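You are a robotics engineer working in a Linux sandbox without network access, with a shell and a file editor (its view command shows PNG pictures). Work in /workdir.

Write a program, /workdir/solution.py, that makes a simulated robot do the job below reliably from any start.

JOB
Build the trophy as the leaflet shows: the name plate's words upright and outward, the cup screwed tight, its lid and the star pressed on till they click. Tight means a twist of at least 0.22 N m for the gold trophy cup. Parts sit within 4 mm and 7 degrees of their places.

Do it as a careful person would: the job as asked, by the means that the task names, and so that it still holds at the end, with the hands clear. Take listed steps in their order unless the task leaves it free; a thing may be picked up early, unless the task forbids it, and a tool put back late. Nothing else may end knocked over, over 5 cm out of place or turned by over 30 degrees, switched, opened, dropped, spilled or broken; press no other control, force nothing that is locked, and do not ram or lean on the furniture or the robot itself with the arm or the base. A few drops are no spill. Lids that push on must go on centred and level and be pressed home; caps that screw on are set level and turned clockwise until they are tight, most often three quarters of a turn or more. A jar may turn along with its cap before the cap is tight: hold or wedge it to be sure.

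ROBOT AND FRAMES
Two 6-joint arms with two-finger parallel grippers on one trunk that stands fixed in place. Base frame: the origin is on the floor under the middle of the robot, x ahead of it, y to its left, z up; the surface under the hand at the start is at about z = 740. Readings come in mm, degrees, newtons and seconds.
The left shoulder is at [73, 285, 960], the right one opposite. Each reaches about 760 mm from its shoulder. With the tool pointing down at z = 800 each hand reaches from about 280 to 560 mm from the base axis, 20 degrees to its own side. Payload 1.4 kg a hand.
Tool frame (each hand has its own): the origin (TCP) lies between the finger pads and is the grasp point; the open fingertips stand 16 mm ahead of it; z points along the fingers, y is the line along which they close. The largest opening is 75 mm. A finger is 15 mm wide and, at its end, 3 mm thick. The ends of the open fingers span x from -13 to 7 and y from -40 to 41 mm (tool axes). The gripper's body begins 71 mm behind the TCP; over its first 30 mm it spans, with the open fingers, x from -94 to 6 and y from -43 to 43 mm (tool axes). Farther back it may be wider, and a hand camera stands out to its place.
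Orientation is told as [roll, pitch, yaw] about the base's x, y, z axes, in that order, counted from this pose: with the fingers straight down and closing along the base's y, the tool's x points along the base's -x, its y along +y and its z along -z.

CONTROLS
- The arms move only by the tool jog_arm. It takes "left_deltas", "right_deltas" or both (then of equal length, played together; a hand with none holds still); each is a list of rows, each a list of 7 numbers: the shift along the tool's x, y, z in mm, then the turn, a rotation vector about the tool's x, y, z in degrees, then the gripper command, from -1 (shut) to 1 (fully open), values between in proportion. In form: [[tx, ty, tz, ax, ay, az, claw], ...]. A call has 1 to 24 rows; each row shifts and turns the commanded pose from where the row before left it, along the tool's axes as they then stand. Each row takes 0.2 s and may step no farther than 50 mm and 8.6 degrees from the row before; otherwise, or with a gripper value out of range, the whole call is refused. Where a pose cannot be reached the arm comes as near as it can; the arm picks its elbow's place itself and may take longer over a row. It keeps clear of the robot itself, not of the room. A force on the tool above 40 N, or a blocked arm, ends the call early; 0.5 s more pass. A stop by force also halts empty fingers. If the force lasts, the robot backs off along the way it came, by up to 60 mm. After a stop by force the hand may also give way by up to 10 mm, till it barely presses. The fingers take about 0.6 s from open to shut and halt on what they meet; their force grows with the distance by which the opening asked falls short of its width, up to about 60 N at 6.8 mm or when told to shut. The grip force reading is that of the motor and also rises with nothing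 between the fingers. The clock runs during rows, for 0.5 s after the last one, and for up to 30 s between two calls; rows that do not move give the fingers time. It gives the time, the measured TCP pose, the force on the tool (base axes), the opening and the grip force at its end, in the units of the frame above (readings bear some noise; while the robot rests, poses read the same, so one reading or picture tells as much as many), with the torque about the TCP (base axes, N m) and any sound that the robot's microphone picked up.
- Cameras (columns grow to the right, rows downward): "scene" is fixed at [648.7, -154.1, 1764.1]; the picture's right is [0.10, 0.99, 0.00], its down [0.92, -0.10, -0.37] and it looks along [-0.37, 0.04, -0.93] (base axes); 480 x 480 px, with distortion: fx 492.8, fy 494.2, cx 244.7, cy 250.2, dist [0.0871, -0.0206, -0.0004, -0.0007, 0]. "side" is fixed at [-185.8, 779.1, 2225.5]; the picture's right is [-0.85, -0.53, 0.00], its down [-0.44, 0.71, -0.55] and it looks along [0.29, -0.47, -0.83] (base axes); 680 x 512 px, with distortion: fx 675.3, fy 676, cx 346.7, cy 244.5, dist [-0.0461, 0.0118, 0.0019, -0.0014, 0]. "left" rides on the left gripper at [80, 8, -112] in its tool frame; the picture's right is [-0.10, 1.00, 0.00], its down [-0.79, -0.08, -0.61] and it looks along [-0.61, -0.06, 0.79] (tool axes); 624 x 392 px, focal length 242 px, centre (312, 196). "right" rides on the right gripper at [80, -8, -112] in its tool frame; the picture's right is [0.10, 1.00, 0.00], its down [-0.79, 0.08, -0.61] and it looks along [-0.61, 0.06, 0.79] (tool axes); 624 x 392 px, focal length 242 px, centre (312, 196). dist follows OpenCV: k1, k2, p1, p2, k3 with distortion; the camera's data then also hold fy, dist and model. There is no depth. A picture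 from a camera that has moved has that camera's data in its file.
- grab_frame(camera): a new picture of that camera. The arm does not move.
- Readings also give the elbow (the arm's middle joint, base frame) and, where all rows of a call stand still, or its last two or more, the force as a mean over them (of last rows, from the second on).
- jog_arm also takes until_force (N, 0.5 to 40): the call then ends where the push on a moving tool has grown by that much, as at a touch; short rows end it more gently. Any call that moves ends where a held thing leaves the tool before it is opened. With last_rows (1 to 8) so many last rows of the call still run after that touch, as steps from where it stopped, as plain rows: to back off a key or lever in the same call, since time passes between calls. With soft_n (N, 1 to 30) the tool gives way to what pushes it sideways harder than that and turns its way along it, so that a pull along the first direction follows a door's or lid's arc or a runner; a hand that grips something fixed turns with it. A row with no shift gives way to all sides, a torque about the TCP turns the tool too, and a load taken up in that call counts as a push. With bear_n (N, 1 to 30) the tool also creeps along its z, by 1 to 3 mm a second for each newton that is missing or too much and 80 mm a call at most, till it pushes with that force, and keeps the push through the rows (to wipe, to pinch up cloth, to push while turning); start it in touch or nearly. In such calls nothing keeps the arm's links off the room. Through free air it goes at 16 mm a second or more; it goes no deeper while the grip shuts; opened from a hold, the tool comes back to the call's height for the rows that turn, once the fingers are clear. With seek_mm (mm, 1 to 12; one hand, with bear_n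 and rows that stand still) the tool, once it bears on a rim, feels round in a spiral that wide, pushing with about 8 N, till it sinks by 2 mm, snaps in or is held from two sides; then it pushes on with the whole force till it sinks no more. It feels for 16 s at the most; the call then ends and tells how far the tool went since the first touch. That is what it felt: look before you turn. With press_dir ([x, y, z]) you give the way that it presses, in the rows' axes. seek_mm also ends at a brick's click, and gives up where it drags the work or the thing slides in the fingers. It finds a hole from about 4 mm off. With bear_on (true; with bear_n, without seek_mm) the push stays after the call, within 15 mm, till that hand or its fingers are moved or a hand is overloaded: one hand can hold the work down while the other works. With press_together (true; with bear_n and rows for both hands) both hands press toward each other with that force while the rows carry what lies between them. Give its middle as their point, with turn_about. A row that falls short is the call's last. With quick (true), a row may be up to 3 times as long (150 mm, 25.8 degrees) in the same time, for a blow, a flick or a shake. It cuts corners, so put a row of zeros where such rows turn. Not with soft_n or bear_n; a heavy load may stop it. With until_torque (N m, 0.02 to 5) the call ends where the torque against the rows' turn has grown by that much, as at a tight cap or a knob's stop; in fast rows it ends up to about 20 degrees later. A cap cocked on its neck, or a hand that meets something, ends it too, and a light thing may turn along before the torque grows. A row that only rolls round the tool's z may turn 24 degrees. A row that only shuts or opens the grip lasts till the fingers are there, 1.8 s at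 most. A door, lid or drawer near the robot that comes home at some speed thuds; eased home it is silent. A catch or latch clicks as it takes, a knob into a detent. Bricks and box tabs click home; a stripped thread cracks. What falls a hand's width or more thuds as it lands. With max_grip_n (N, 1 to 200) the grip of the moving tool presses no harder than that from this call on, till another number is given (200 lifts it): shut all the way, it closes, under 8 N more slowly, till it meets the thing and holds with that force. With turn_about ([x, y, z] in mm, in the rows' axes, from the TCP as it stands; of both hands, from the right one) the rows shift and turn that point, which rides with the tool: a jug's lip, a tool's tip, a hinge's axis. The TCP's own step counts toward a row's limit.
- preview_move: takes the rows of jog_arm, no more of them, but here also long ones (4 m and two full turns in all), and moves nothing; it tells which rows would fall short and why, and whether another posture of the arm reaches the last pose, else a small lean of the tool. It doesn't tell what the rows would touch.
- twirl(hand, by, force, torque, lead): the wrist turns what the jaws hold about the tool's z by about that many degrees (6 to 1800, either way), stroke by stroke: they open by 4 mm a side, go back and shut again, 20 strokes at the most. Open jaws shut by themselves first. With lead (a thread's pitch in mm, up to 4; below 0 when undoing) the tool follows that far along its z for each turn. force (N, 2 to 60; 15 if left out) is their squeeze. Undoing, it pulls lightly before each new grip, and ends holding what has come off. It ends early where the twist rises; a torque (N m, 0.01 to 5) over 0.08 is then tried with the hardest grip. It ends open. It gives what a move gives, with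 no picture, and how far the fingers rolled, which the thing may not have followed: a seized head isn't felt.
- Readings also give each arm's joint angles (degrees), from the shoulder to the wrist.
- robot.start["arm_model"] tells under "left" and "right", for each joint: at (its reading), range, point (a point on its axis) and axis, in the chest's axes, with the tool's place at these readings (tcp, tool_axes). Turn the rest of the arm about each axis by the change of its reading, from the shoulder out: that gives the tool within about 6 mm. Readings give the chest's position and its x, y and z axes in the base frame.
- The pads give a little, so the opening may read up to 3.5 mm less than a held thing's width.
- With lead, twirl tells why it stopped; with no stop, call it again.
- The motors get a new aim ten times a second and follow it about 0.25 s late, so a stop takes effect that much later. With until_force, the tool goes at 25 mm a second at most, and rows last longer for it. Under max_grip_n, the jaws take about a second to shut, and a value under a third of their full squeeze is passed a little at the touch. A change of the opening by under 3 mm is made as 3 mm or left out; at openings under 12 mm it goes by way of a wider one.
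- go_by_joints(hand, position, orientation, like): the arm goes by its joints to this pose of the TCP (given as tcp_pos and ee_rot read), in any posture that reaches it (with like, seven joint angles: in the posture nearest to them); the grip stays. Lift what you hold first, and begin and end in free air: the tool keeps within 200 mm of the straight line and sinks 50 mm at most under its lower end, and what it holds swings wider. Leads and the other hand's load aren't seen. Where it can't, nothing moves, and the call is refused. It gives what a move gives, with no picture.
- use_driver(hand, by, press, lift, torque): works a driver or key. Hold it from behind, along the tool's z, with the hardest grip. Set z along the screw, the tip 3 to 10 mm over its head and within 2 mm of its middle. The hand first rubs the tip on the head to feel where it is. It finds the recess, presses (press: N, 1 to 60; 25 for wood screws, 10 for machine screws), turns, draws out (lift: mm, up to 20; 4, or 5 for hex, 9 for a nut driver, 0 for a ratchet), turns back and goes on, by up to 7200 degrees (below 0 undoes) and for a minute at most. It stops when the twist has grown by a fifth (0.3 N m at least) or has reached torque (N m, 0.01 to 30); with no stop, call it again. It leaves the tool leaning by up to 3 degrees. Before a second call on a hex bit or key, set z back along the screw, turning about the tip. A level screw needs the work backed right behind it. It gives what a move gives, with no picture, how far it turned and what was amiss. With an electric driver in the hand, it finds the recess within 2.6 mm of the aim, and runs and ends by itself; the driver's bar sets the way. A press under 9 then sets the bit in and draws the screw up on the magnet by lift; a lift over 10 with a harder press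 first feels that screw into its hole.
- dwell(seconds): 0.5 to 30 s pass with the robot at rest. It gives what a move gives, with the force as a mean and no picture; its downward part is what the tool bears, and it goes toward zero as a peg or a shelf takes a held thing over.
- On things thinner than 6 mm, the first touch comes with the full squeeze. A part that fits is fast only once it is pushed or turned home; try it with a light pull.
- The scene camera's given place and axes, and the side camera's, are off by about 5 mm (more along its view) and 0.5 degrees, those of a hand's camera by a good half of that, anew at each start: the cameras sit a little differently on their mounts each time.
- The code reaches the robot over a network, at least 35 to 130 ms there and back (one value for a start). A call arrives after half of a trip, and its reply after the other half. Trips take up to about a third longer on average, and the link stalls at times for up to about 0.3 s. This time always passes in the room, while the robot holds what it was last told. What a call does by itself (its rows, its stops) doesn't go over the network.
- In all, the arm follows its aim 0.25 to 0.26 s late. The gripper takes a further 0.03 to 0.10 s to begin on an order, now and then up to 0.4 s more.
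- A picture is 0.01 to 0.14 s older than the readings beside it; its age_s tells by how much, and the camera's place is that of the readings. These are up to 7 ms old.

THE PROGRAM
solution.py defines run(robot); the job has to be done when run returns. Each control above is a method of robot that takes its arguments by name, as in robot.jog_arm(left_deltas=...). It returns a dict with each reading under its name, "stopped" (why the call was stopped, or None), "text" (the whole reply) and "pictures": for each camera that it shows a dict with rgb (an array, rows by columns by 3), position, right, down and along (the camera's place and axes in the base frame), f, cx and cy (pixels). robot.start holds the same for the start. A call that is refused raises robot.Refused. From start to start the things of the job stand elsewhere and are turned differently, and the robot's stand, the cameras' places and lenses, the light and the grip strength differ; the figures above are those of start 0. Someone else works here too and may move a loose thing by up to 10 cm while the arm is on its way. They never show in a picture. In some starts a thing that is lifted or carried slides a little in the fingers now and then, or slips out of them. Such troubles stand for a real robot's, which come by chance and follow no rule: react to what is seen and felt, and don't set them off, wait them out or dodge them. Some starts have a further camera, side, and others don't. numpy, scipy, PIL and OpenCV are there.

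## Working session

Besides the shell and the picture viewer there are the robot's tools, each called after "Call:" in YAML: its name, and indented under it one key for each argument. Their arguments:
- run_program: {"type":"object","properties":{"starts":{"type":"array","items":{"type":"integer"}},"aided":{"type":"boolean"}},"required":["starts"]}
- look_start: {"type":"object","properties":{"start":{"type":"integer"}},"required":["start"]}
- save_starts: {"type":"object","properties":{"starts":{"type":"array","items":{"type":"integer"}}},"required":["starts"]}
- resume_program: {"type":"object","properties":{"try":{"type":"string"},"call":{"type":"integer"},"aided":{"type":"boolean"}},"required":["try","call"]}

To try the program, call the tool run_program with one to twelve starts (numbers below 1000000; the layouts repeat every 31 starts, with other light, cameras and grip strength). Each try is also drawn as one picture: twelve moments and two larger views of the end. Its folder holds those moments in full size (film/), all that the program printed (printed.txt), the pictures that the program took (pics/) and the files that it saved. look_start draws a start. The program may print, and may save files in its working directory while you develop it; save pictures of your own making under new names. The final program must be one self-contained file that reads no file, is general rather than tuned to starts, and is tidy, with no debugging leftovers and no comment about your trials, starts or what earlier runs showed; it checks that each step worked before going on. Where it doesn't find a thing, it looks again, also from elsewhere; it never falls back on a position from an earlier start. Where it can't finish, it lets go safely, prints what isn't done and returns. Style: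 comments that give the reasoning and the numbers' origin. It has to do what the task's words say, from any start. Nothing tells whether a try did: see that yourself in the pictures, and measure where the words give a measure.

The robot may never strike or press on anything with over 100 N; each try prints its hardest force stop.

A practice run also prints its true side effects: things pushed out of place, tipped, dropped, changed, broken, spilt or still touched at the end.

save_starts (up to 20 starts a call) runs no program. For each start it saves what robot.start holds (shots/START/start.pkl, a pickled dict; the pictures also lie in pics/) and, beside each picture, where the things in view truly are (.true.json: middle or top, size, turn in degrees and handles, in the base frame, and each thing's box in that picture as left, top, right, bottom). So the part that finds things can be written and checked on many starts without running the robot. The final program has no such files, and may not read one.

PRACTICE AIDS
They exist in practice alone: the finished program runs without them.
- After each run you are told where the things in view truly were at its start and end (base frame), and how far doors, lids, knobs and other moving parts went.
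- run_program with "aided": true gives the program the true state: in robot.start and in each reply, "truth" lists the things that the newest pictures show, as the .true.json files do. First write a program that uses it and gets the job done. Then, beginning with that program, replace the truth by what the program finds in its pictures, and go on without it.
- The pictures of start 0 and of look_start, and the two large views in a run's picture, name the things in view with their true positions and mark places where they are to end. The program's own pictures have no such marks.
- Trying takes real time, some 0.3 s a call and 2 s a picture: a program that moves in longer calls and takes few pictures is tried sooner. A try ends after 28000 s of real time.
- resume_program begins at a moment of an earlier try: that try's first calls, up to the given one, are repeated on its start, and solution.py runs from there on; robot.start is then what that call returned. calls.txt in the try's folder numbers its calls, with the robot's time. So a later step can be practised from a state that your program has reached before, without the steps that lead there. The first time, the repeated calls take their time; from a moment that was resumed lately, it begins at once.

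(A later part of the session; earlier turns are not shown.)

View /workdir/tmp/o.png

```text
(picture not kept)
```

```bash
cd /workdir && cat src/c_parts.py src/e_find.py
```

```text
# ---------------------------------------------------------------------------------------------
# The kit and the gripper, as measured in close-up pictures. A part's origin is the middle of
# its underside, with z up as it stands in the finished trophy.
# ---------------------------------------------------------------------------------------------

BORE = 3.15                                     # radius of the holes that go over the 6 mm rod
ROD_TIP = 169.0                                 # above the table
THREAD = 4.5                                    # the cup's way down its thread: turns, and mm
PLATE_IN_STAND = shift(-25, 0, 4)
STAR_MIDDLE = 30.0                              # above the peg's end


def through(height):
    return [(BORE, 0), (BORE, height)]


def star_outline(tip, notch):
    return [carry(turn(Z, 36 * k), [0, notch if k % 2 else tip, 0])[:2] for k in range(10)]


MODELS = {
    'base': Model(box(GREY, (-44.7, 44.7), (-44.7, 44.7), (1.5, 30)),
                  Lathe(GREY, [(3, 30), (3, ROD_TIP)], flank=0.5),
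                  box(GOLD, (-35.5, 35.5), (-50, -45), (3, 5), 0.4),
                  box(GOLD, (-35.5, -28), (-50, -45), (5, 23), 0.4),
                  box(GOLD, (28, 35.5), (-50, -45), (5, 23), 0.4)),
    'plate': Model(box(GREY, (-31, 31), (-1, 1), (0, 38))),
    'stand': Model(box(GOLD, (-75, 75), (-20, 20), (0, 14)), box(GREY, (49, 55), (-3, 3), (14, 14.2))),
    'drum': Model(Lathe(GREY, [(27.85, 0), (27.85, 18)], through(18), [(27.85, 18), (BORE, 18)])),
    'dish': Model(Lathe(GOLD, [(26, 0), (26.8, 2), (26.8, 6), (24.6, 12)], through(2.3) + [(21.8, 2.31), (21.8, 12)],
                        [(24.6, 12), (21.8, 12), (21.8, 2.31), (BORE, 2.3)], 0.3)),
    'column': Model(Lathe(BLUE, [(19.55, 0), (19.55, 70)], [(16.8, 0), (16.8, 70)], [(19.55, 70), (16.8, 70)])),
    'top': Model(Lathe(GREY, [(16.5, 0), (16.5, 6), (23.85, 6.01), (23.85, 13.5), (18, 16)], through(16),
                       [(23.85, 13.5), (BORE, 16)], 0.5)),
    'stem': Model(Lathe(GOLD, [(16, 0), (16, 3.7), (9, 9), (9, 24), (12, 28)], through(28),
                        [(16, 3.7), (12, 28), (BORE, 28)], 0.5)),
    'cup': Model(Lathe(GOLD, [(14.2, 0), (14.2, 2.5), (7, 8), (7, 14), (19.7, 22), (24, 30), (26.5, 42), (27.6, 58)],
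                       [(19.5, 32.5), (24.1, 58)], [(14.2, 2.5), (27.6, 58), (24.1, 58), (19.5, 32.5)], 0.3)),
    'lid': Model(Lathe(GOLD, [(23, 0), (23, 6), (28, 6.01), (28, 8.8), (7.9, 18.5), (7.9, 30)], [(3.2, 20), (3.2, 30)],
                       [(28, 8.8), (7.9, 18.5), (7.9, 30), (3.2, 30)], 0.5)),
    'star': Model((Prism(RED, star_outline(19, 9.3), -3, 3), shift(0, 0, STAR_MIDDLE) @ turn(X, 90)),
                  Lathe(GOLD, [(2.5, 0), (2.5, 8), (7, 8.01), (7, 11), (3.4, 11.01), (3.4, 21)], (),
                        [(7, 8.01), (7, 11)], 0.7)),
}
MODELS['rack'] = MODELS['stand'] + MODELS['plate'].moved(PLATE_IN_STAND)
# Lying down, the star rests on its collar and its top point, which tips it by 5.5 degrees.
STAR_LYING = shift(0, STAR_MIDDLE, 7.9) @ turn(X, 95.5)


# The tilts at which a part that has fallen can come to rest, by its outline. Drum and column are alike at both ends.
TILTS = {'drum': [90], 'dish': [180], 'column': [90], 'top': [180], 'stem': [99, 180], 'cup': [72, 180], 'lid': [134]}


def resting(name):
    """A part's pose as it is laid out on the table; the plate's, once it is out of its stand."""
    return {'star': STAR_LYING, 'plate': shift(0, -19, 1) @ turn(X, -90)}.get(name, np.eye(4))


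def toppled(name):
    """A part's other poses on the table, with its middle over the origin."""
    model = MODELS[name]
    return [shift(-carry(T, model.middle)[0], 0, -carry(T, model.points)[:, 2].min()) @ T
            for T in turn(Y, np.array(TILTS.get(name, ())))]


FINGER = [(-55.7, -51.9, 10.6, 21.4), (-13.6, -25.9, 8.4, 6.5), (3.9, -14.5, 7.8, 3.9), (15.6, -3.4, 7.7, 1.6)]
PALM = Model(box(GREY, (-94, 13), (-62, 62), (-100, -55), 0))
MOUNTS = {1: shift(80, 7.85, -111.1) @ twist([-28.43, -31.37, 91.75]),      # hand cameras in the tool frame
          -1: shift(80, -7.85, -112.2) @ twist([-30.56, -27.71, 81.08])}


def fingers(opening, grown=0.0):
    finger, pad = Finger(FINGER, grown), shift(0, opening / 2 - grown / 2, 0)
    return Model((finger, pad), (finger, np.diag([1.0, -1, 1, 1]) @ pad))


# ---------------------------------------------------------------------------------------------
# Finding things on the table, and measuring the arms' errors by them.
# ---------------------------------------------------------------------------------------------

# 'rack' is the stand with the name plate in it.
KIT = ('base', 'rack', 'drum', 'dish', 'column', 'top', 'stem', 'cup', 'lid', 'star')
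ROUND = KIT[2:-1]
STANDING = (10, 10, 10, 0.02, 0.02, 0.02)       # spreads for View.fit: a round part on the table
TURNED = (10, 10, 10, 0.02, 0.02, 10)           # the same for a thing whose heading shows
SYMMETRY = {'base': 4, 'rack': 2, 'stand': 2, 'plate': 2, 'star': 5}      # headings with nearly the same outline


def merit(view, model, fit):
    """0 to 1: how well edges and colours together bear a fit out."""
    return np.sqrt(fit.support * view.likeness(model.moved(fit.pose)))


def sightings(view, name, model, fallen=False):
    """(merit, pose) of the thing tried on every patch of its colour; if it may have fallen, also toppled."""
    # The first piece is a thing's body; a half-built trophy is best told by its blue column.
    body = Model(model.pieces[0], *(pair for pair in model.pieces[1:] if pair[0].colour == BLUE))
    rests = [(1, resting(name))] + [(0.9, rest) for rest in toppled(name) if fallen]
    # A patch may run into a neighbour's, the robot's shelf or a deep shadow, so patches are also cut at their necks.
    blobs = [blob for neck in (0, 6, 12, 20) for blob in view.blobs([body.pieces[-1][0].colour], neck)]
    blobs = [(middle, area, axis) for k, (middle, area, axis) in enumerate(blobs)
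             if not any(norm(middle - other) < 0.1 * area ** 0.5 and size < 1.3 * area for other, size, _ in blobs[:k])]
    tries = [(odds * score, T) for blob in blobs for odds, rest in rests
             for score, T in match(view, name, model, body, rest, *blob)]
    found = []
    for score, T in sorted(tries, key=lambda pair: -pair[0]):
        if all(norm(carry(T, model.middle) - carry(other, model.middle)) > 25 for _, other in found):
            found.append((score, T))
    return found


def match(view, name, model, body, rest, middle, area, long_axis):
    """Yields merit and pose of the thing resting on one patch of colour, unless it is quite unlike it."""
    body = body.moved(rest)
    patch = Model(body.pieces[-1])
    spot = view.on_level(middle, TABLE + patch.middle[2]) - patch.middle * Z
    folds = SYMMETRY.get(name, 1 if abs(rest[2, 2]) > 0.99 else 2)
    yaws = np.arange(0, 360 / SYMMETRY.get(name, 1), 12) if folds > 1 else [0]
    if SYMMETRY.get(name) == 2:
        yaws = [heading(np.subtract(*view.on_level([middle + long_axis, middle], TABLE)))]
    guesses = [shift(spot) @ turn(Z, yaw) for yaw in yaws]
    outline = cv2.convexHull(view.pixels(carry(guesses[0], patch.points)).astype(np.float32))
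    if norm(spot - place(view.pose)) > 1600 or not 0.3 < area / max(cv2.contourArea(outline), 1) < 1.8:
        return
    guess = max(guesses, key=lambda T: view.likeness(body.moved(T)))
    if view.likeness(body.moved(guess)) < 0.35:
        return
    if folds == 1:
        fit = view.fit(model, guess @ rest, STANDING, 7)
    else:
        rough = view.fit(body, guess, TURNED, 7).pose
        fits = [view.fit(model, rough @ turn(Z, 360 * k / folds) @ rest, TURNED) for k in range(folds)]
        fit = max(fits, key=lambda fit: merit(view, model, fit))
    yield merit(view, model, fit), on_table(view, model, fit.pose, rest)


def on_table(view, model, T, rest):
    """Slides a fitted pose along the line of sight till the thing rests on the table."""
    way = carry(T, model.middle) - place(view.pose)
    return shift(way * (TABLE + rest[2, 3] - T[2, 3]) / way[2]) @ T


def akin(T, U):
    """1 for equal poses; falls off over the 5 mm and 10 degrees by which single sightings differ."""
    return np.exp(-norm(place(T) - place(U)) / 5 - norm(rotvec(T @ inverse(U))) / 10)


def identify(seen, taken=()):
    """The pose of each thing, by vote over its sightings (name: list). No two share a spot, nor one of those taken."""
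    names, spots, votes = list(seen), list(taken), []
    for name in names:
        for score, T in seen[name]:
            middle = carry(T, MODELS[name].middle)[:2]
            k = next((k for k, spot in enumerate(spots) if norm(spot - middle) < 25), len(spots))
            if score > 0.5 and k >= len(taken):
                spots += [middle] * (k == len(spots))
                votes.append((name, k, score ** 4, T))
    tally = np.zeros((len(names), len(spots)))
    for name, k, weight, _ in votes:
        tally[names.index(name), k] += weight
    poses = {}
    for row, k in zip(*linear_sum_assignment(-tally)):
        own = [(weight, T) for name, spot, weight, T in votes if (name, spot) == (names[row], k)]
        if tally[row, k] > 0.4:
            poses[names[row]] = max((T for _, T in own), key=lambda T: sum(weight * akin(T, U) for weight, U in own))
    return poses


class Rig:
    """Where an arm's tool and camera truly are, given the joint angles that it reads.

    The errors are six joint offsets, a shift of the shoulder, a shift of the tool and a turn of
    the camera. Their spreads follow the job sheet: 2 to 6 degrees, mostly in the wrist.
    """

    SPREAD = np.r_[1.5, 1.5, 1.5, 5, 3, 3, [15] * 3, [0.5] * 3, [0.3] * 3]
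    SAG = np.array([0, 0.4, 0.3, 0.9, 2.4, 0]) / 300    # degrees per mm of the hand's lever, measured

    def __init__(self, side):
        self.side, self.mount, self.errors = side, MOUNTS[side], np.zeros(len(self.SPREAD))

    def sag(self, q):
        tool, places, axes = chain(self.side, q)
        weight_at = place(tool @ shift(-44, 0, -90))
        return self.SAG * (np.cross(axes, weight_at[..., None, :] - places) @ -Z)

    def tool(self, q, errors=None):
        e = self.errors if errors is None else errors
        return shift(e[6:9]) @ chain(self.side, q + e[:6] + self.sag(q))[0] @ shift(e[9:12])

    def joints(self, T):
        e = self.errors
        q = solve_joints(self.side, shift(-e[6:9]) @ T @ shift(-e[9:12])) - e[:6]
        return q - self.sag(q - self.sag(q))

    def camera(self, q, errors=None):
        e = self.errors if errors is None else errors
        return self.tool(q, e) @ twist(e[12:]) @ self.mount

    def measure_mount(self, views):
        """The open fingers show where the camera sits (about 3 mm and 0.3 degrees off its drawing)."""
        views = [view.posed(MOUNTS[self.side]) for view in views]
        for view in views:
            view.cover = PALM
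        poses = np.array([view.fit(fingers(75), np.eye(4), [3] * 3 + [0.3] * 3, 14).pose for view in views])
        self.mount = inverse(shift(np.median(place(poses), 0)) @ twist(np.median(rotvec(poses), 0))) @ MOUNTS[self.side]


def adjust(rigs, marks, spread, pictures, tolerance):
    """One robust step of bundle adjustment on the rigs' errors and the marks' places.

    marks: (present places, expected places); spread: of the expected ones, per axis.
    pictures: (rig, joint angles, [(mark's index, its place in the camera frame, covariance)]).
    Each picture is also allowed its own 1 mm and 0.15 degrees, for sag and play in the joints.
    """
    places, expected = marks
    n = len(Rig.SPREAD)
    state = np.concatenate([rig.errors for rig in rigs] + [(places - expected).ravel()])
    H = np.diag(1 / np.concatenate([Rig.SPREAD] * len(rigs) + [spread] * len(places)) ** 2.0)
    g = -H @ state
    for rig, q, seen in pictures:
        if not seen:
            continue
        index, points, covariances = (np.array(column) for column in zip(*seen))
        C, first = rig.camera(q), n * rigs.index(rig)
        world = carry(C, points)
        misfit = world - places[index]
        J = np.zeros((len(seen), 3, len(state)))
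        for k, nudge in enumerate(np.eye(n) * 0.01):
            J[:, :, first + k] = (carry(rig.camera(q, rig.errors + nudge), points) - world) / 0.01
        play = np.vstack([np.c_[np.eye(3), np.radians(0.15) * np.cross(np.eye(3), p - place(C))] for p in world])
        S = play @ play.T
        for k, covariance in enumerate(C[:3, :3] @ covariances @ C[:3, :3].T):
            rows = slice(3 * k, 3 * k + 3)
            J[k, :, n * len(rigs) + 3 * index[k]:][:, :3] = -np.eye(3)
            distance = misfit[k] @ np.linalg.solve(covariance + tolerance ** 2 * np.eye(3), misfit[k])
            S[rows, rows] += covariance * (1 + distance) ** 2
        J = J.reshape(-1, len(state))
        weighted = np.linalg.solve(S, J).T
        H, g = H + weighted @ J, g - weighted @ misfit.ravel()
    step = np.linalg.solve(H, g)
    for k, rig in enumerate(rigs):
        rig.errors = rig.errors + step[n * k:n * k + n]
    places += step[n * len(rigs):].reshape(-1, 3)


def small_blobs(view):
    """Middles (pixels) of the patches that have the size of a part, from the stem to the base."""
    found = []
    for middle, area, _ in view.blobs([GREY, GOLD, RED, BLUE]):
        distance = norm(view.on_level(middle, TABLE) - place(view.pose))
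        if 300 < area * (distance / view.f) ** 2 < 20000 and distance < 1600:
            found.append(middle)
    return np.reshape(found, (-1, 2))


def align_roughly(rig, views, marks):
    """Brings a hand's pictures into line with the marks that the fixed camera has found."""
    pairs = [(view, small_blobs(view)) for view in views]
    pairs = [(view, view.posed(np.eye(4)).rays(blobs)) for view, blobs in pairs if len(blobs)]
    wrists = np.mgrid[-10:10.1:2, -8:8.1:2, -8:8.1:2].reshape(3, -1).T
    score = np.zeros(len(wrists))
    for view, rays in pairs:
        C = inverse(rig.camera(view.reading + np.c_[0 * wrists, wrists]))
        ways = marks @ C[:, :3, :3].transpose(0, 2, 1) + place(C)[:, None]
        cosines = (ways / norm(ways, axis=2, keepdims=True) @ rays.T).max(1)
        score += np.exp((cosines - 1) / np.radians(2.5) ** 2).sum(1)
    rig.errors[3:6] += wrists[score.argmax()]
    places = marks.copy()
    for tolerance in (20, 20, 15, 10, 7, 5, 5):
        pictures = []
        for view, rays in pairs:
            ways = carry(inverse(rig.camera(view.reading)), places)
            nearest = (ways / norm(ways, axis=1, keepdims=True) @ rays.T).argmax(0)
            pictures.append((rig, view.reading, [(k, ray * norm(ways[k]), 16 * np.eye(3) + 1e5 * np.outer(ray, ray))
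                                                 for k, ray in zip(nearest, rays)]))
        adjust([rig], (places, marks), [6, 6, 10], pictures, tolerance)


def calibrate(surveys, poses):
    """Refines the rigs and the things' poses by the edges in all pictures; surveys: {rig: views}."""
    names = list(poses)
    expected = np.array([carry(poses[name], MODELS[name].middle) for name in names])
    places = expected.copy()
    for reach in (8, 3):
        pictures, turns = [], {name: [0.0] for name in names}
        for rig, views in surveys.items():
            for view in views:
                view, seen = view.posed(rig.camera(view.reading)), []
                for k, name in enumerate(names):
                    model, R = MODELS[name], view.pose[:3, :3]
                    others = sum((MODELS[other].moved(poses[other]) for other in names if other != name and
                                  norm(place(poses[other]) - places[k]) < 150), Model())
                    fit = view.fit(model, poses[name], TURNED if name in SYMMETRY else STANDING, reach, others)
                    if merit(view, model, fit) > 0.55:
                        point = carry(inverse(view.pose) @ fit.pose, model.middle)
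                        # Blur may make a small thing look a few percent larger or smaller: nearer or farther.
                        covariance = R.T @ np.linalg.inv(fit.information[:3, :3] + 1e-4 * np.eye(3)) @ R
                        seen.append((k, point, covariance + 0.04 ** 2 * np.outer(point, point) + 0.1 * np.eye(3)))
                        turns[name].append(rotvec(fit.pose @ inverse(poses[name]))[2])
                pictures.append((rig, view.reading, seen))
        for tolerance in (6, 3, 2, 2):
            adjust(list(surveys), (places, expected), [50, 50, 0.3], pictures, tolerance)
        for k, name in enumerate(names):
            T = turn(Z, np.median(turns[name])) @ poses[name]
            poses[name] = shift((places[k] - carry(T, MODELS[name].middle)) * [1, 1, 0]) @ T
```

```bash
cd /workdir && cat x7.py devhook.py; cat src/d_view.py
```

```text
def experiment(b):
    done={'kit found':bool(RESUME),'cup screwed tight':'cup' in b.built and b.built['cup'][2,3]<161}
    try:
        if RESUME and RECOVER: b.recover(None,RECOVER>1)
        for what,*step in b.steps():
            if done.get(what) or step[0] in b.built: continue
            b.attempt(*step); mark(what)
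            if what=='kit found': compare(b.poses)
            if what==STOP: return
        print('ALL DONE')
    finally:
        if not STOP: b.stand_clear(); tr(b,'base','plate','cup','lid','star')


import sys, pickle, time, traceback
np.set_printoptions(precision=2,suppress=True,linewidth=170)
TN={'trophy base':'base','parts stand':'stand','white marble drum':'drum','gold column dish':'dish','blue column':'column','silver column top':'top','gold cup stem':'stem','gold trophy cup':'cup','gold cup lid':'lid','red star':'star','silver name plate':'plate'}
TT={}; LOG=[]; CALLS=[0]; B=[None]
class Spy:
    def __init__(s,robot): s.robot=robot; s.start=robot.start; s.Refused=robot.Refused; s.note(robot.start)
    def note(s,r):
        for t in r.get('truth') or []: TT[TN.get(t['name'],t['name'])]=t
    def __getattr__(s,k):
        def f(**kw):
            CALLS[0]+=1; r=getattr(s.robot,k)(**kw); s.note(r)
            if k=='grab_frame':
                b=B[0]; arm=next((a for a in b.arms if a.name==kw['camera']),None)
                LOG.append(dict(call=CALLS[0],cam=kw['camera'],g=r,r=b.link.reply,q=arm.q if arm else None,held=arm.held if arm else None,hold=arm.hold if arm else None,poses=dict(b.poses),built=dict(b.built)))
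            elif k!='preview_move':
                ex=[l for l in r['text'].split('\n') if l and 'joints allow a turn' not in l and not l.startswith(('left_','right_','chest','clock','stopped: None','stops'))]
                if ex: print('   call',CALLS[0],ex)
            return r
        return f
def compare(poses):
    A=[];Bb=[];N=[]
    for k,t in TT.items():
        if k in poses:
            m=MODELS['stand' if k=='rack' else k].middle; A.append(carry(poses[k],m)[:2]); Bb.append(t['centre'][:2]); N.append((k,t))
    if len(A)<2: return
    A=np.array(A);Bb=np.array(Bb); a,b=A-A.mean(0),Bb-Bb.mean(0); th=np.degrees(np.arctan2((a[:,0]*b[:,1]-a[:,1]*b[:,0]).sum(),(a*b).sum())); e=a@turn(Z,th)[:2,:2].T-b
    print('  frame',A.mean(0)-Bb.mean(0),round(th,2),'scale',round(100*(norm(a)/norm(b)-1),2),'missing',set(KIT)-set(poses)-{'rack'},' '.join(f"{k}:{norm(x):.1f}"+(f"/{wrap(heading(poses[k][:3,0])+th-t['yaw']):.0f}" if k in SYMMETRY else '') for (k,t),x in zip(N,e)))
def state(b):
    return dict(poses=dict(b.poses),built=dict(b.built),clicked=set(b.clicked),lost=b.lost_at,maps=(b.room.walls,b.room.boards,b.room.table),arms=[{k:v for k,v in a.__dict__.items() if k not in('link','rig','other','grip')}|dict(errors=a.rig.errors,mount=a.rig.mount,gi=GRIPS[a.held].index(a.grip) if a.held else None) for a in b.arms],TT=dict(TT),call=CALLS[0])
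def restore(b,st):
    b.built=st['built'] if isinstance(st['built'],dict) else {n:SEATS[n] for n in st['built']}; b.room.walls,b.room.boards,b.room.table=st['maps']; TT.update(st['TT']); CALLS[0]=st['call']; b.clicked=st.get('clicked',set()); b.lost_at=st.get('lost',b.lost_at)
    for a,d in zip(b.arms,st['arms']):
        d=dict(d); a.rig.errors=d.pop('errors'); a.rig.mount=d.pop('mount'); gi=d.pop('gi',0); a.__dict__.update(d); a.grip=GRIPS[a.held][gi] if a.held else None
    for n,p in st['poses'].items(): b.note(n,p)
STATES={}
MOVES=[]
_follow=Arm.follow
def _traced(a,path,free=True,rest=1):
    q0,b0=a.q,a.bias.copy()
    try: _follow(a,path,free,rest)
    finally: MOVES.append(dict(call=CALLS[0],arm=a.name,q0=q0,path=np.array(path),free=free,bias=b0,cmd=a.command.copy(),trim=a.push.copy(),q=a.q,motors=a.motors,err=place(a.pose)-place(a.rig.tool(np.array(path[-1]))),F=a.force,held=a.held,who=traceback.extract_stack()[-2].name))
Arm.follow=_traced
_print=print; DBG=open('dbg.txt','w')
def print(*a,**k):
    _print(f'[{CALLS[0]}]',*a,file=DBG,flush=True)
    if not str(a[0]).startswith((' ','--','Mishap','A view')): _print(*a,**k)
def mark(tag): STATES[CALLS[0]]=pickle.loads(pickle.dumps(state(B[0]))); print(f'-- {tag} call {CALLS[0]} clock {B[0].link.reply["clock"]} cpu {time.process_time():.0f}')
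def run(robot):
    spy=Spy(robot); b=B[0]=(Job if 'Job' in globals() else Bench)(spy)
    try:
        if RESUME: restore(b,pickle.loads(RESUME))
        experiment(b)
    except Exception: print(' '+traceback.format_exc()); print('>'.join(f.name for f in traceback.extract_tb(sys.exc_info()[2])[1:]),repr(sys.exc_info()[1]))
    finally:
        pickle.dump(dict(log=LOG,moves=MOVES,states=STATES,end=state(b)),open('log.pkl','wb'))
def tr(b,*names):
    if not TT: return
    b.link.robot.grab_frame(camera='scene')
    print('  truth',' | '.join(f"{n} {TT[n]['centre']} y{TT[n]['yaw']:.0f} t{TT[n].get('tilt')}" for n in names if n in TT))


# ---------------------------------------------------------------------------------------------
# Pictures: colour classes, and the fit of a model's edges.
# ---------------------------------------------------------------------------------------------

UNSEEN = 5                                      # class of the pixels that the hand itself covers


def camera_pose(picture):
    axes = np.c_[picture['right'], picture['down'], picture['along']]
    return shift(picture['position']) @ twist(Rotation.from_matrix(axes).as_rotvec(degrees=True))


class View:
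    """A picture without distortion, and the pose that its camera is taken to have."""

    def __init__(self, picture, table_hue=None):
        self.f, self.centre = picture['f'], np.array([picture['cx'], picture['cy']]) - 0.5
        self.pose, self.cover, self.reading = camera_pose(picture), Model(), None
        rgb = picture['rgb']
        if 'dist' in picture:
            ideal = np.array([[self.f, 0, self.centre[0]], [0, self.f, self.centre[1]], [0, 0, 1]])
            lens = ideal.copy()
            lens[1, 1] = picture['fy']
            rgb = cv2.undistort(rgb, lens, np.array(picture['dist']), None, ideal)
        self.rgb, self.size = rgb.astype(np.float32), np.array(rgb.shape[1::-1])
        # Log ratios of the channels are the same in light and shade. Counted from the table's own
        # ratios, they don't depend on a camera's colour cast either.
        log = np.log(cv2.GaussianBlur(self.rgb, (0, 0), 0.7) + 8)
        hue = log[..., 1:2] - log[..., ::2]
        if table_hue is None:
            table_hue = np.median(hue[(hue[..., 0] > 0) & (hue.sum(2) > 0.27) & (log.mean(2) > 4)], axis=0)
        self.table_hue = table_hue
        over_red, over_blue = np.moveaxis(hue - table_hue, 2, 0)
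        # The bounds lie between the ratios of the table and of the kit's red, blue, gold and grey.
        self.labels = np.select(
            [(abs(over_red) < 0.075) & (abs(over_blue) < 0.13) & (log.mean(2) > 3.6),
             (over_red < -0.65) & (over_blue < -0.5 * over_red - 0.3),
             (over_blue < -0.5) & (over_red > 0.1),
             over_blue - 0.7 * over_red > 0.26],
            [GREEN, RED, BLUE, GOLD], GREY).astype(np.uint8)
        # Edges are looked for in brightness and, with more weight, in hue: shadows have none.
        log = np.log(self.rgb + 20)
        self.tones = np.dstack([log.mean(2), 2 * (log[..., 1] - log[..., 0]), 1.2 * (log[..., 1] - log[..., 2])])

    def posed(self, pose):
        """The same picture, in a frame in which its camera has that pose."""
        view = copy.copy(self)
        view.pose, view.cover = pose, self.cover.moved(pose @ inverse(self.pose))
        return view

    def pixels(self, points):
        P = carry(inverse(self.pose), points)
        return P[..., :2] / np.maximum(P[..., 2:], 1e-3) * self.f + self.centre

    def shows(self, pixels, border=3):
        return ((pixels > border) & (pixels < self.size - 1 - border)).all(-1)

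    def rays(self, pixels):
        flat = (np.asarray(pixels) - self.centre) / self.f
        ways = np.concatenate([flat, np.ones_like(flat[..., :1])], -1) @ self.pose[:3, :3].T
        return ways / norm(ways, axis=-1, keepdims=True)

    def on_level(self, pixels, z):
        ways = self.rays(pixels)
        return place(self.pose) + ways * (z - self.pose[2, 3]) / np.minimum(ways[..., 2:], -1e-3)

    def paint(self, model, canvas, corner=(0, 0), colour=None):
        """Draws the model's pieces, the farthest first, in their colour classes."""
        patches = [(piece.colour, carry(T, P)) for piece, T in model.pieces for P in piece.patches]
        for own, P in sorted(patches, key=lambda patch: -norm(patch[1].mean(0) - place(self.pose))):
            outline = cv2.convexHull(np.clip((self.pixels(P) - corner) * 8, -3e4, 3e4).astype(np.int32))
            cv2.fillConvexPoly(canvas, outline, int(own if colour is None else colour), shift=3)
        return canvas

    def blobs(self, colours, neck=0):
        """Middle (pixels), area and long axis of each patch of these colour classes, cut at necks of that radius."""
        mask = cv2.morphologyEx(np.isin(self.labels, colours).astype(np.uint8), cv2.MORPH_OPEN, np.ones((3, 3)))
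        cores = (cv2.distanceTransform(mask, cv2.DIST_L2, 5) > neck).astype(np.uint8)
        found = []
        for outline in cv2.findContours(cores, cv2.RETR_CCOMP, cv2.CHAIN_APPROX_NONE)[0]:
            m = cv2.moments(outline)
            if m['m00'] > 15 and cv2.contourArea(outline, oriented=True) < 0:
                slope = 0.5 * np.arctan2(2 * m['mu11'], m['mu20'] - m['mu02'])
                area = m['m00'] + len(outline) * (neck + 0.5) + np.pi * neck ** 2
                middle = np.array([m['m10'], m['m01']]) / m['m00']
                found.append((middle, area, np.array([np.cos(slope), np.sin(slope)])))
        return found

    def likeness(self, model):
        """0 to 1: the overlap of the model's colours with the picture's, close around the model."""
        uv = self.pixels(model.points)
        low, high = np.maximum(uv.min(0) - 6, 0).astype(int), np.minimum(uv.max(0) + 7, self.size).astype(int)
        if (high - low < 8).any():
            return 0.0
        seen = self.labels[low[1]:high[1], low[0]:high[0]]
        drawn = self.paint(model, np.zeros(seen.shape, np.uint8), low)
        near = (cv2.dilate(drawn, np.ones((9, 9))) > 0) & (seen != UNSEEN)
        pairs = [(drawn > 0, seen > 0)] + [(drawn == c, seen == c) for c in {p.colour for p, _ in model.pieces}]
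        if (near & (drawn > 0)).sum() < 40:
            return 0.0
        return np.mean([((a & b & near).sum() + 5) / (((a | b) & near).sum() + 5) for a, b in pairs])

    def contour(self, model, T, cover):
        """The edges of the model at pose T that show in this picture, about 2.5 pixels apart."""
        eye = carry(inverse(T), place(self.pose))
        E = model.edges(eye, 2.5 * norm(eye - model.middle) / self.f)
        E = E[self.shows(self.pixels(carry(T, E[:, :3])))]
        return E[~cover.hides(carry(T, E[:, :3]), place(self.pose))]

    def normals(self, E, T):
        points = carry(T, E[:, :3])
        uv = self.pixels(points)
        along = self.pixels(points + 0.2 * E[:, 3:6] @ T[:3, :3].T) - uv
        return points, uv, along[:, ::-1] * [-1, 1] / (norm(along, axis=1, keepdims=True) + 1e-9)

    def profiles(self, image, uv, normals, steps):
        """The image across each edge point, as a mean over three pixels along the edge."""
        grid = uv[:, None] + normals[:, None] * steps[:, None]
        along = normals[:, None, ::-1] * [-1, 1]
        return np.mean([cv2.remap(image, (grid + k * along).astype(np.float32), None, cv2.INTER_CUBIC,
                                  borderMode=cv2.BORDER_REPLICATE) for k in (-1, 0, 1)], axis=0)

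    def nearest_edges(self, uv, normals, reach):
        """Offset of the likeliest edge along each normal, and its strength from 0 to 1."""
        steps = np.arange(-reach - 2, reach + 2.01, 0.5)
        slope, plain = (norm(P[:, 2:] - P[:, :-2], axis=2) for P in
                        (self.profiles(image, uv, normals, steps) for image in (self.tones, self.rgb)))
        steps, rows = steps[1:-1], np.arange(len(uv))
        peak = (slope[:, 2:-2] >= slope[:, 1:-3]) & (slope[:, 2:-2] > slope[:, 3:-1])
        merit = peak * np.minimum(slope, 0.2 + 0.2 * slope)[:, 2:-2] * np.exp(-(steps[2:-2] / reach) ** 2)
        k = merit.argmax(1) + 2
        strength = np.clip((slope[rows, k] - 0.03) / 0.1, 0, 1) * peak[rows, k - 2]
        # The logarithm shifts an edge to its dark side, so its exact place is taken from plain values.
        k += np.argmax([plain[rows, k + d] for d in (-1, 0, 1)], axis=0) - 1
        a, b, c = (plain[rows, k + d] for d in (-1, 0, 1))
        return steps[k] + np.clip(0.25 * (a - c) / np.minimum(a - 2 * b + c, -1e-6), -0.25, 0.25), strength

    def best_shift(self, uv, normals, weights, reach):
        """The shift in whole pixels that lays the most edge points on edges of their own direction."""
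        low = np.floor(uv.min(0)) - reach - 3
        size = (np.ceil(uv.max(0)) + reach + 4 - low).astype(int)
        tones = cv2.warpAffine(self.tones, np.c_[np.eye(2), -low], tuple(size), borderMode=cv2.BORDER_REPLICATE)
        gy, gx = np.gradient(cv2.GaussianBlur(tones, (0, 0), 0.8), axis=(0, 1))
        xx, xy, yy = (gx * gx).sum(2), (gx * gy).sum(2), (gy * gy).sum(2)
        shifts = np.mgrid[-reach:reach + 1, -reach:reach + 1].reshape(2, -1).T
        u, v = np.moveaxis(np.round(uv - low).astype(int) + shifts[:, None], 2, 0)
        nx, ny = normals.T
        across = np.maximum(nx * nx * xx[v, u] + 2 * nx * ny * xy[v, u] + ny * ny * yy[v, u], 0)
        response = np.sqrt(across) - np.sqrt(np.maximum(xx[v, u] + yy[v, u] - across, 0))
        merit = np.tanh(np.maximum(response, 0) / 0.08) @ weights
        return shifts[np.argmax(merit * (1 - 0.15 * (norm(shifts, axis=1) / reach) ** 2))]

    def fit(self, model, guess, spread, reach=0, cover=None, pivot=None):
        """Fits the model's edges to the picture's.

        spread: how far the guess may be off, as three shifts of the pivot (the model's middle, unless
        given) and three turns about it. reach: pixels to search for the whole model first. Returns a Fit.
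        """
        cover = self.cover if cover is None else self.cover + cover
        prior = np.diag(1 / np.square(np.asarray(spread, float)))
        pivot, T, state = carry(guess, model.middle if pivot is None else pivot), guess, np.zeros(6)
        for band in ([0] if reach else []) + [4, 3, 2, 2, 1.5, 1.5]:
            if band in (0, 4, 2):
                E = self.contour(model, T, cover)
                if len(E) < 12:
                    return Fit(guess, np.zeros((6, 6)), np.zeros((1, 2)), np.ones(1), np.zeros(1))
            points, uv, normals = self.normals(E, T)
            if band:
                offsets, strength = self.nearest_edges(uv, normals, band)
            else:
                offsets, strength = normals @ self.best_shift(uv, normals, E[:, 6], reach), 1.0
            P = carry(inverse(self.pose), points)
            slope = np.c_[normals, -(normals * P[:, :2]).sum(1) / P[:, 2]] * self.f / P[:, 2:] @ self.pose[:3, :3].T
            J = np.c_[slope, np.radians(np.cross(points - pivot - state[:3], slope))]
            step = np.zeros(6)
            for _ in range(4):
                # Neighbouring points share their errors, so each counts as if it were off by a pixel.
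                weights = E[:, 6] * strength / (1 + ((offsets - J @ step) / (band / 3 or 99)) ** 2)
                information = J.T @ (J * weights[:, None])
                step = np.linalg.solve(information + prior, J.T @ (weights * offsets) - prior @ state)
            state += step
            T = shift(state[:3]) @ about(pivot, twist(state[3:])) @ guess
        return Fit(T, information, uv, E[:, 6], strength * np.exp(-((offsets - J @ step) / 0.9) ** 2))

    def best_fit(self, model, guess, spread, reaches):
        """The best borne out of the fits with these reaches: a wide search may also find a wrong edge."""
        return max((self.fit(model, guess, spread, reach) for reach in reaches), key=lambda fit: fit.support)


class Fit:
    """A fitted pose, its information matrix, and for each edge point: pixel, weight, and agreement from 0 to 1.

    support, the mean agreement, is over 0.6 for a thing in plain view and about 0.3 by chance.
    """

    def __init__(self, pose, information, pixels, weights, agreement):
        self.pose, self.information = pose, information
        self.pixels, self.weights, self.agreement = pixels, weights, agreement
        self.support = np.average(agreement, weights=weights)
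```

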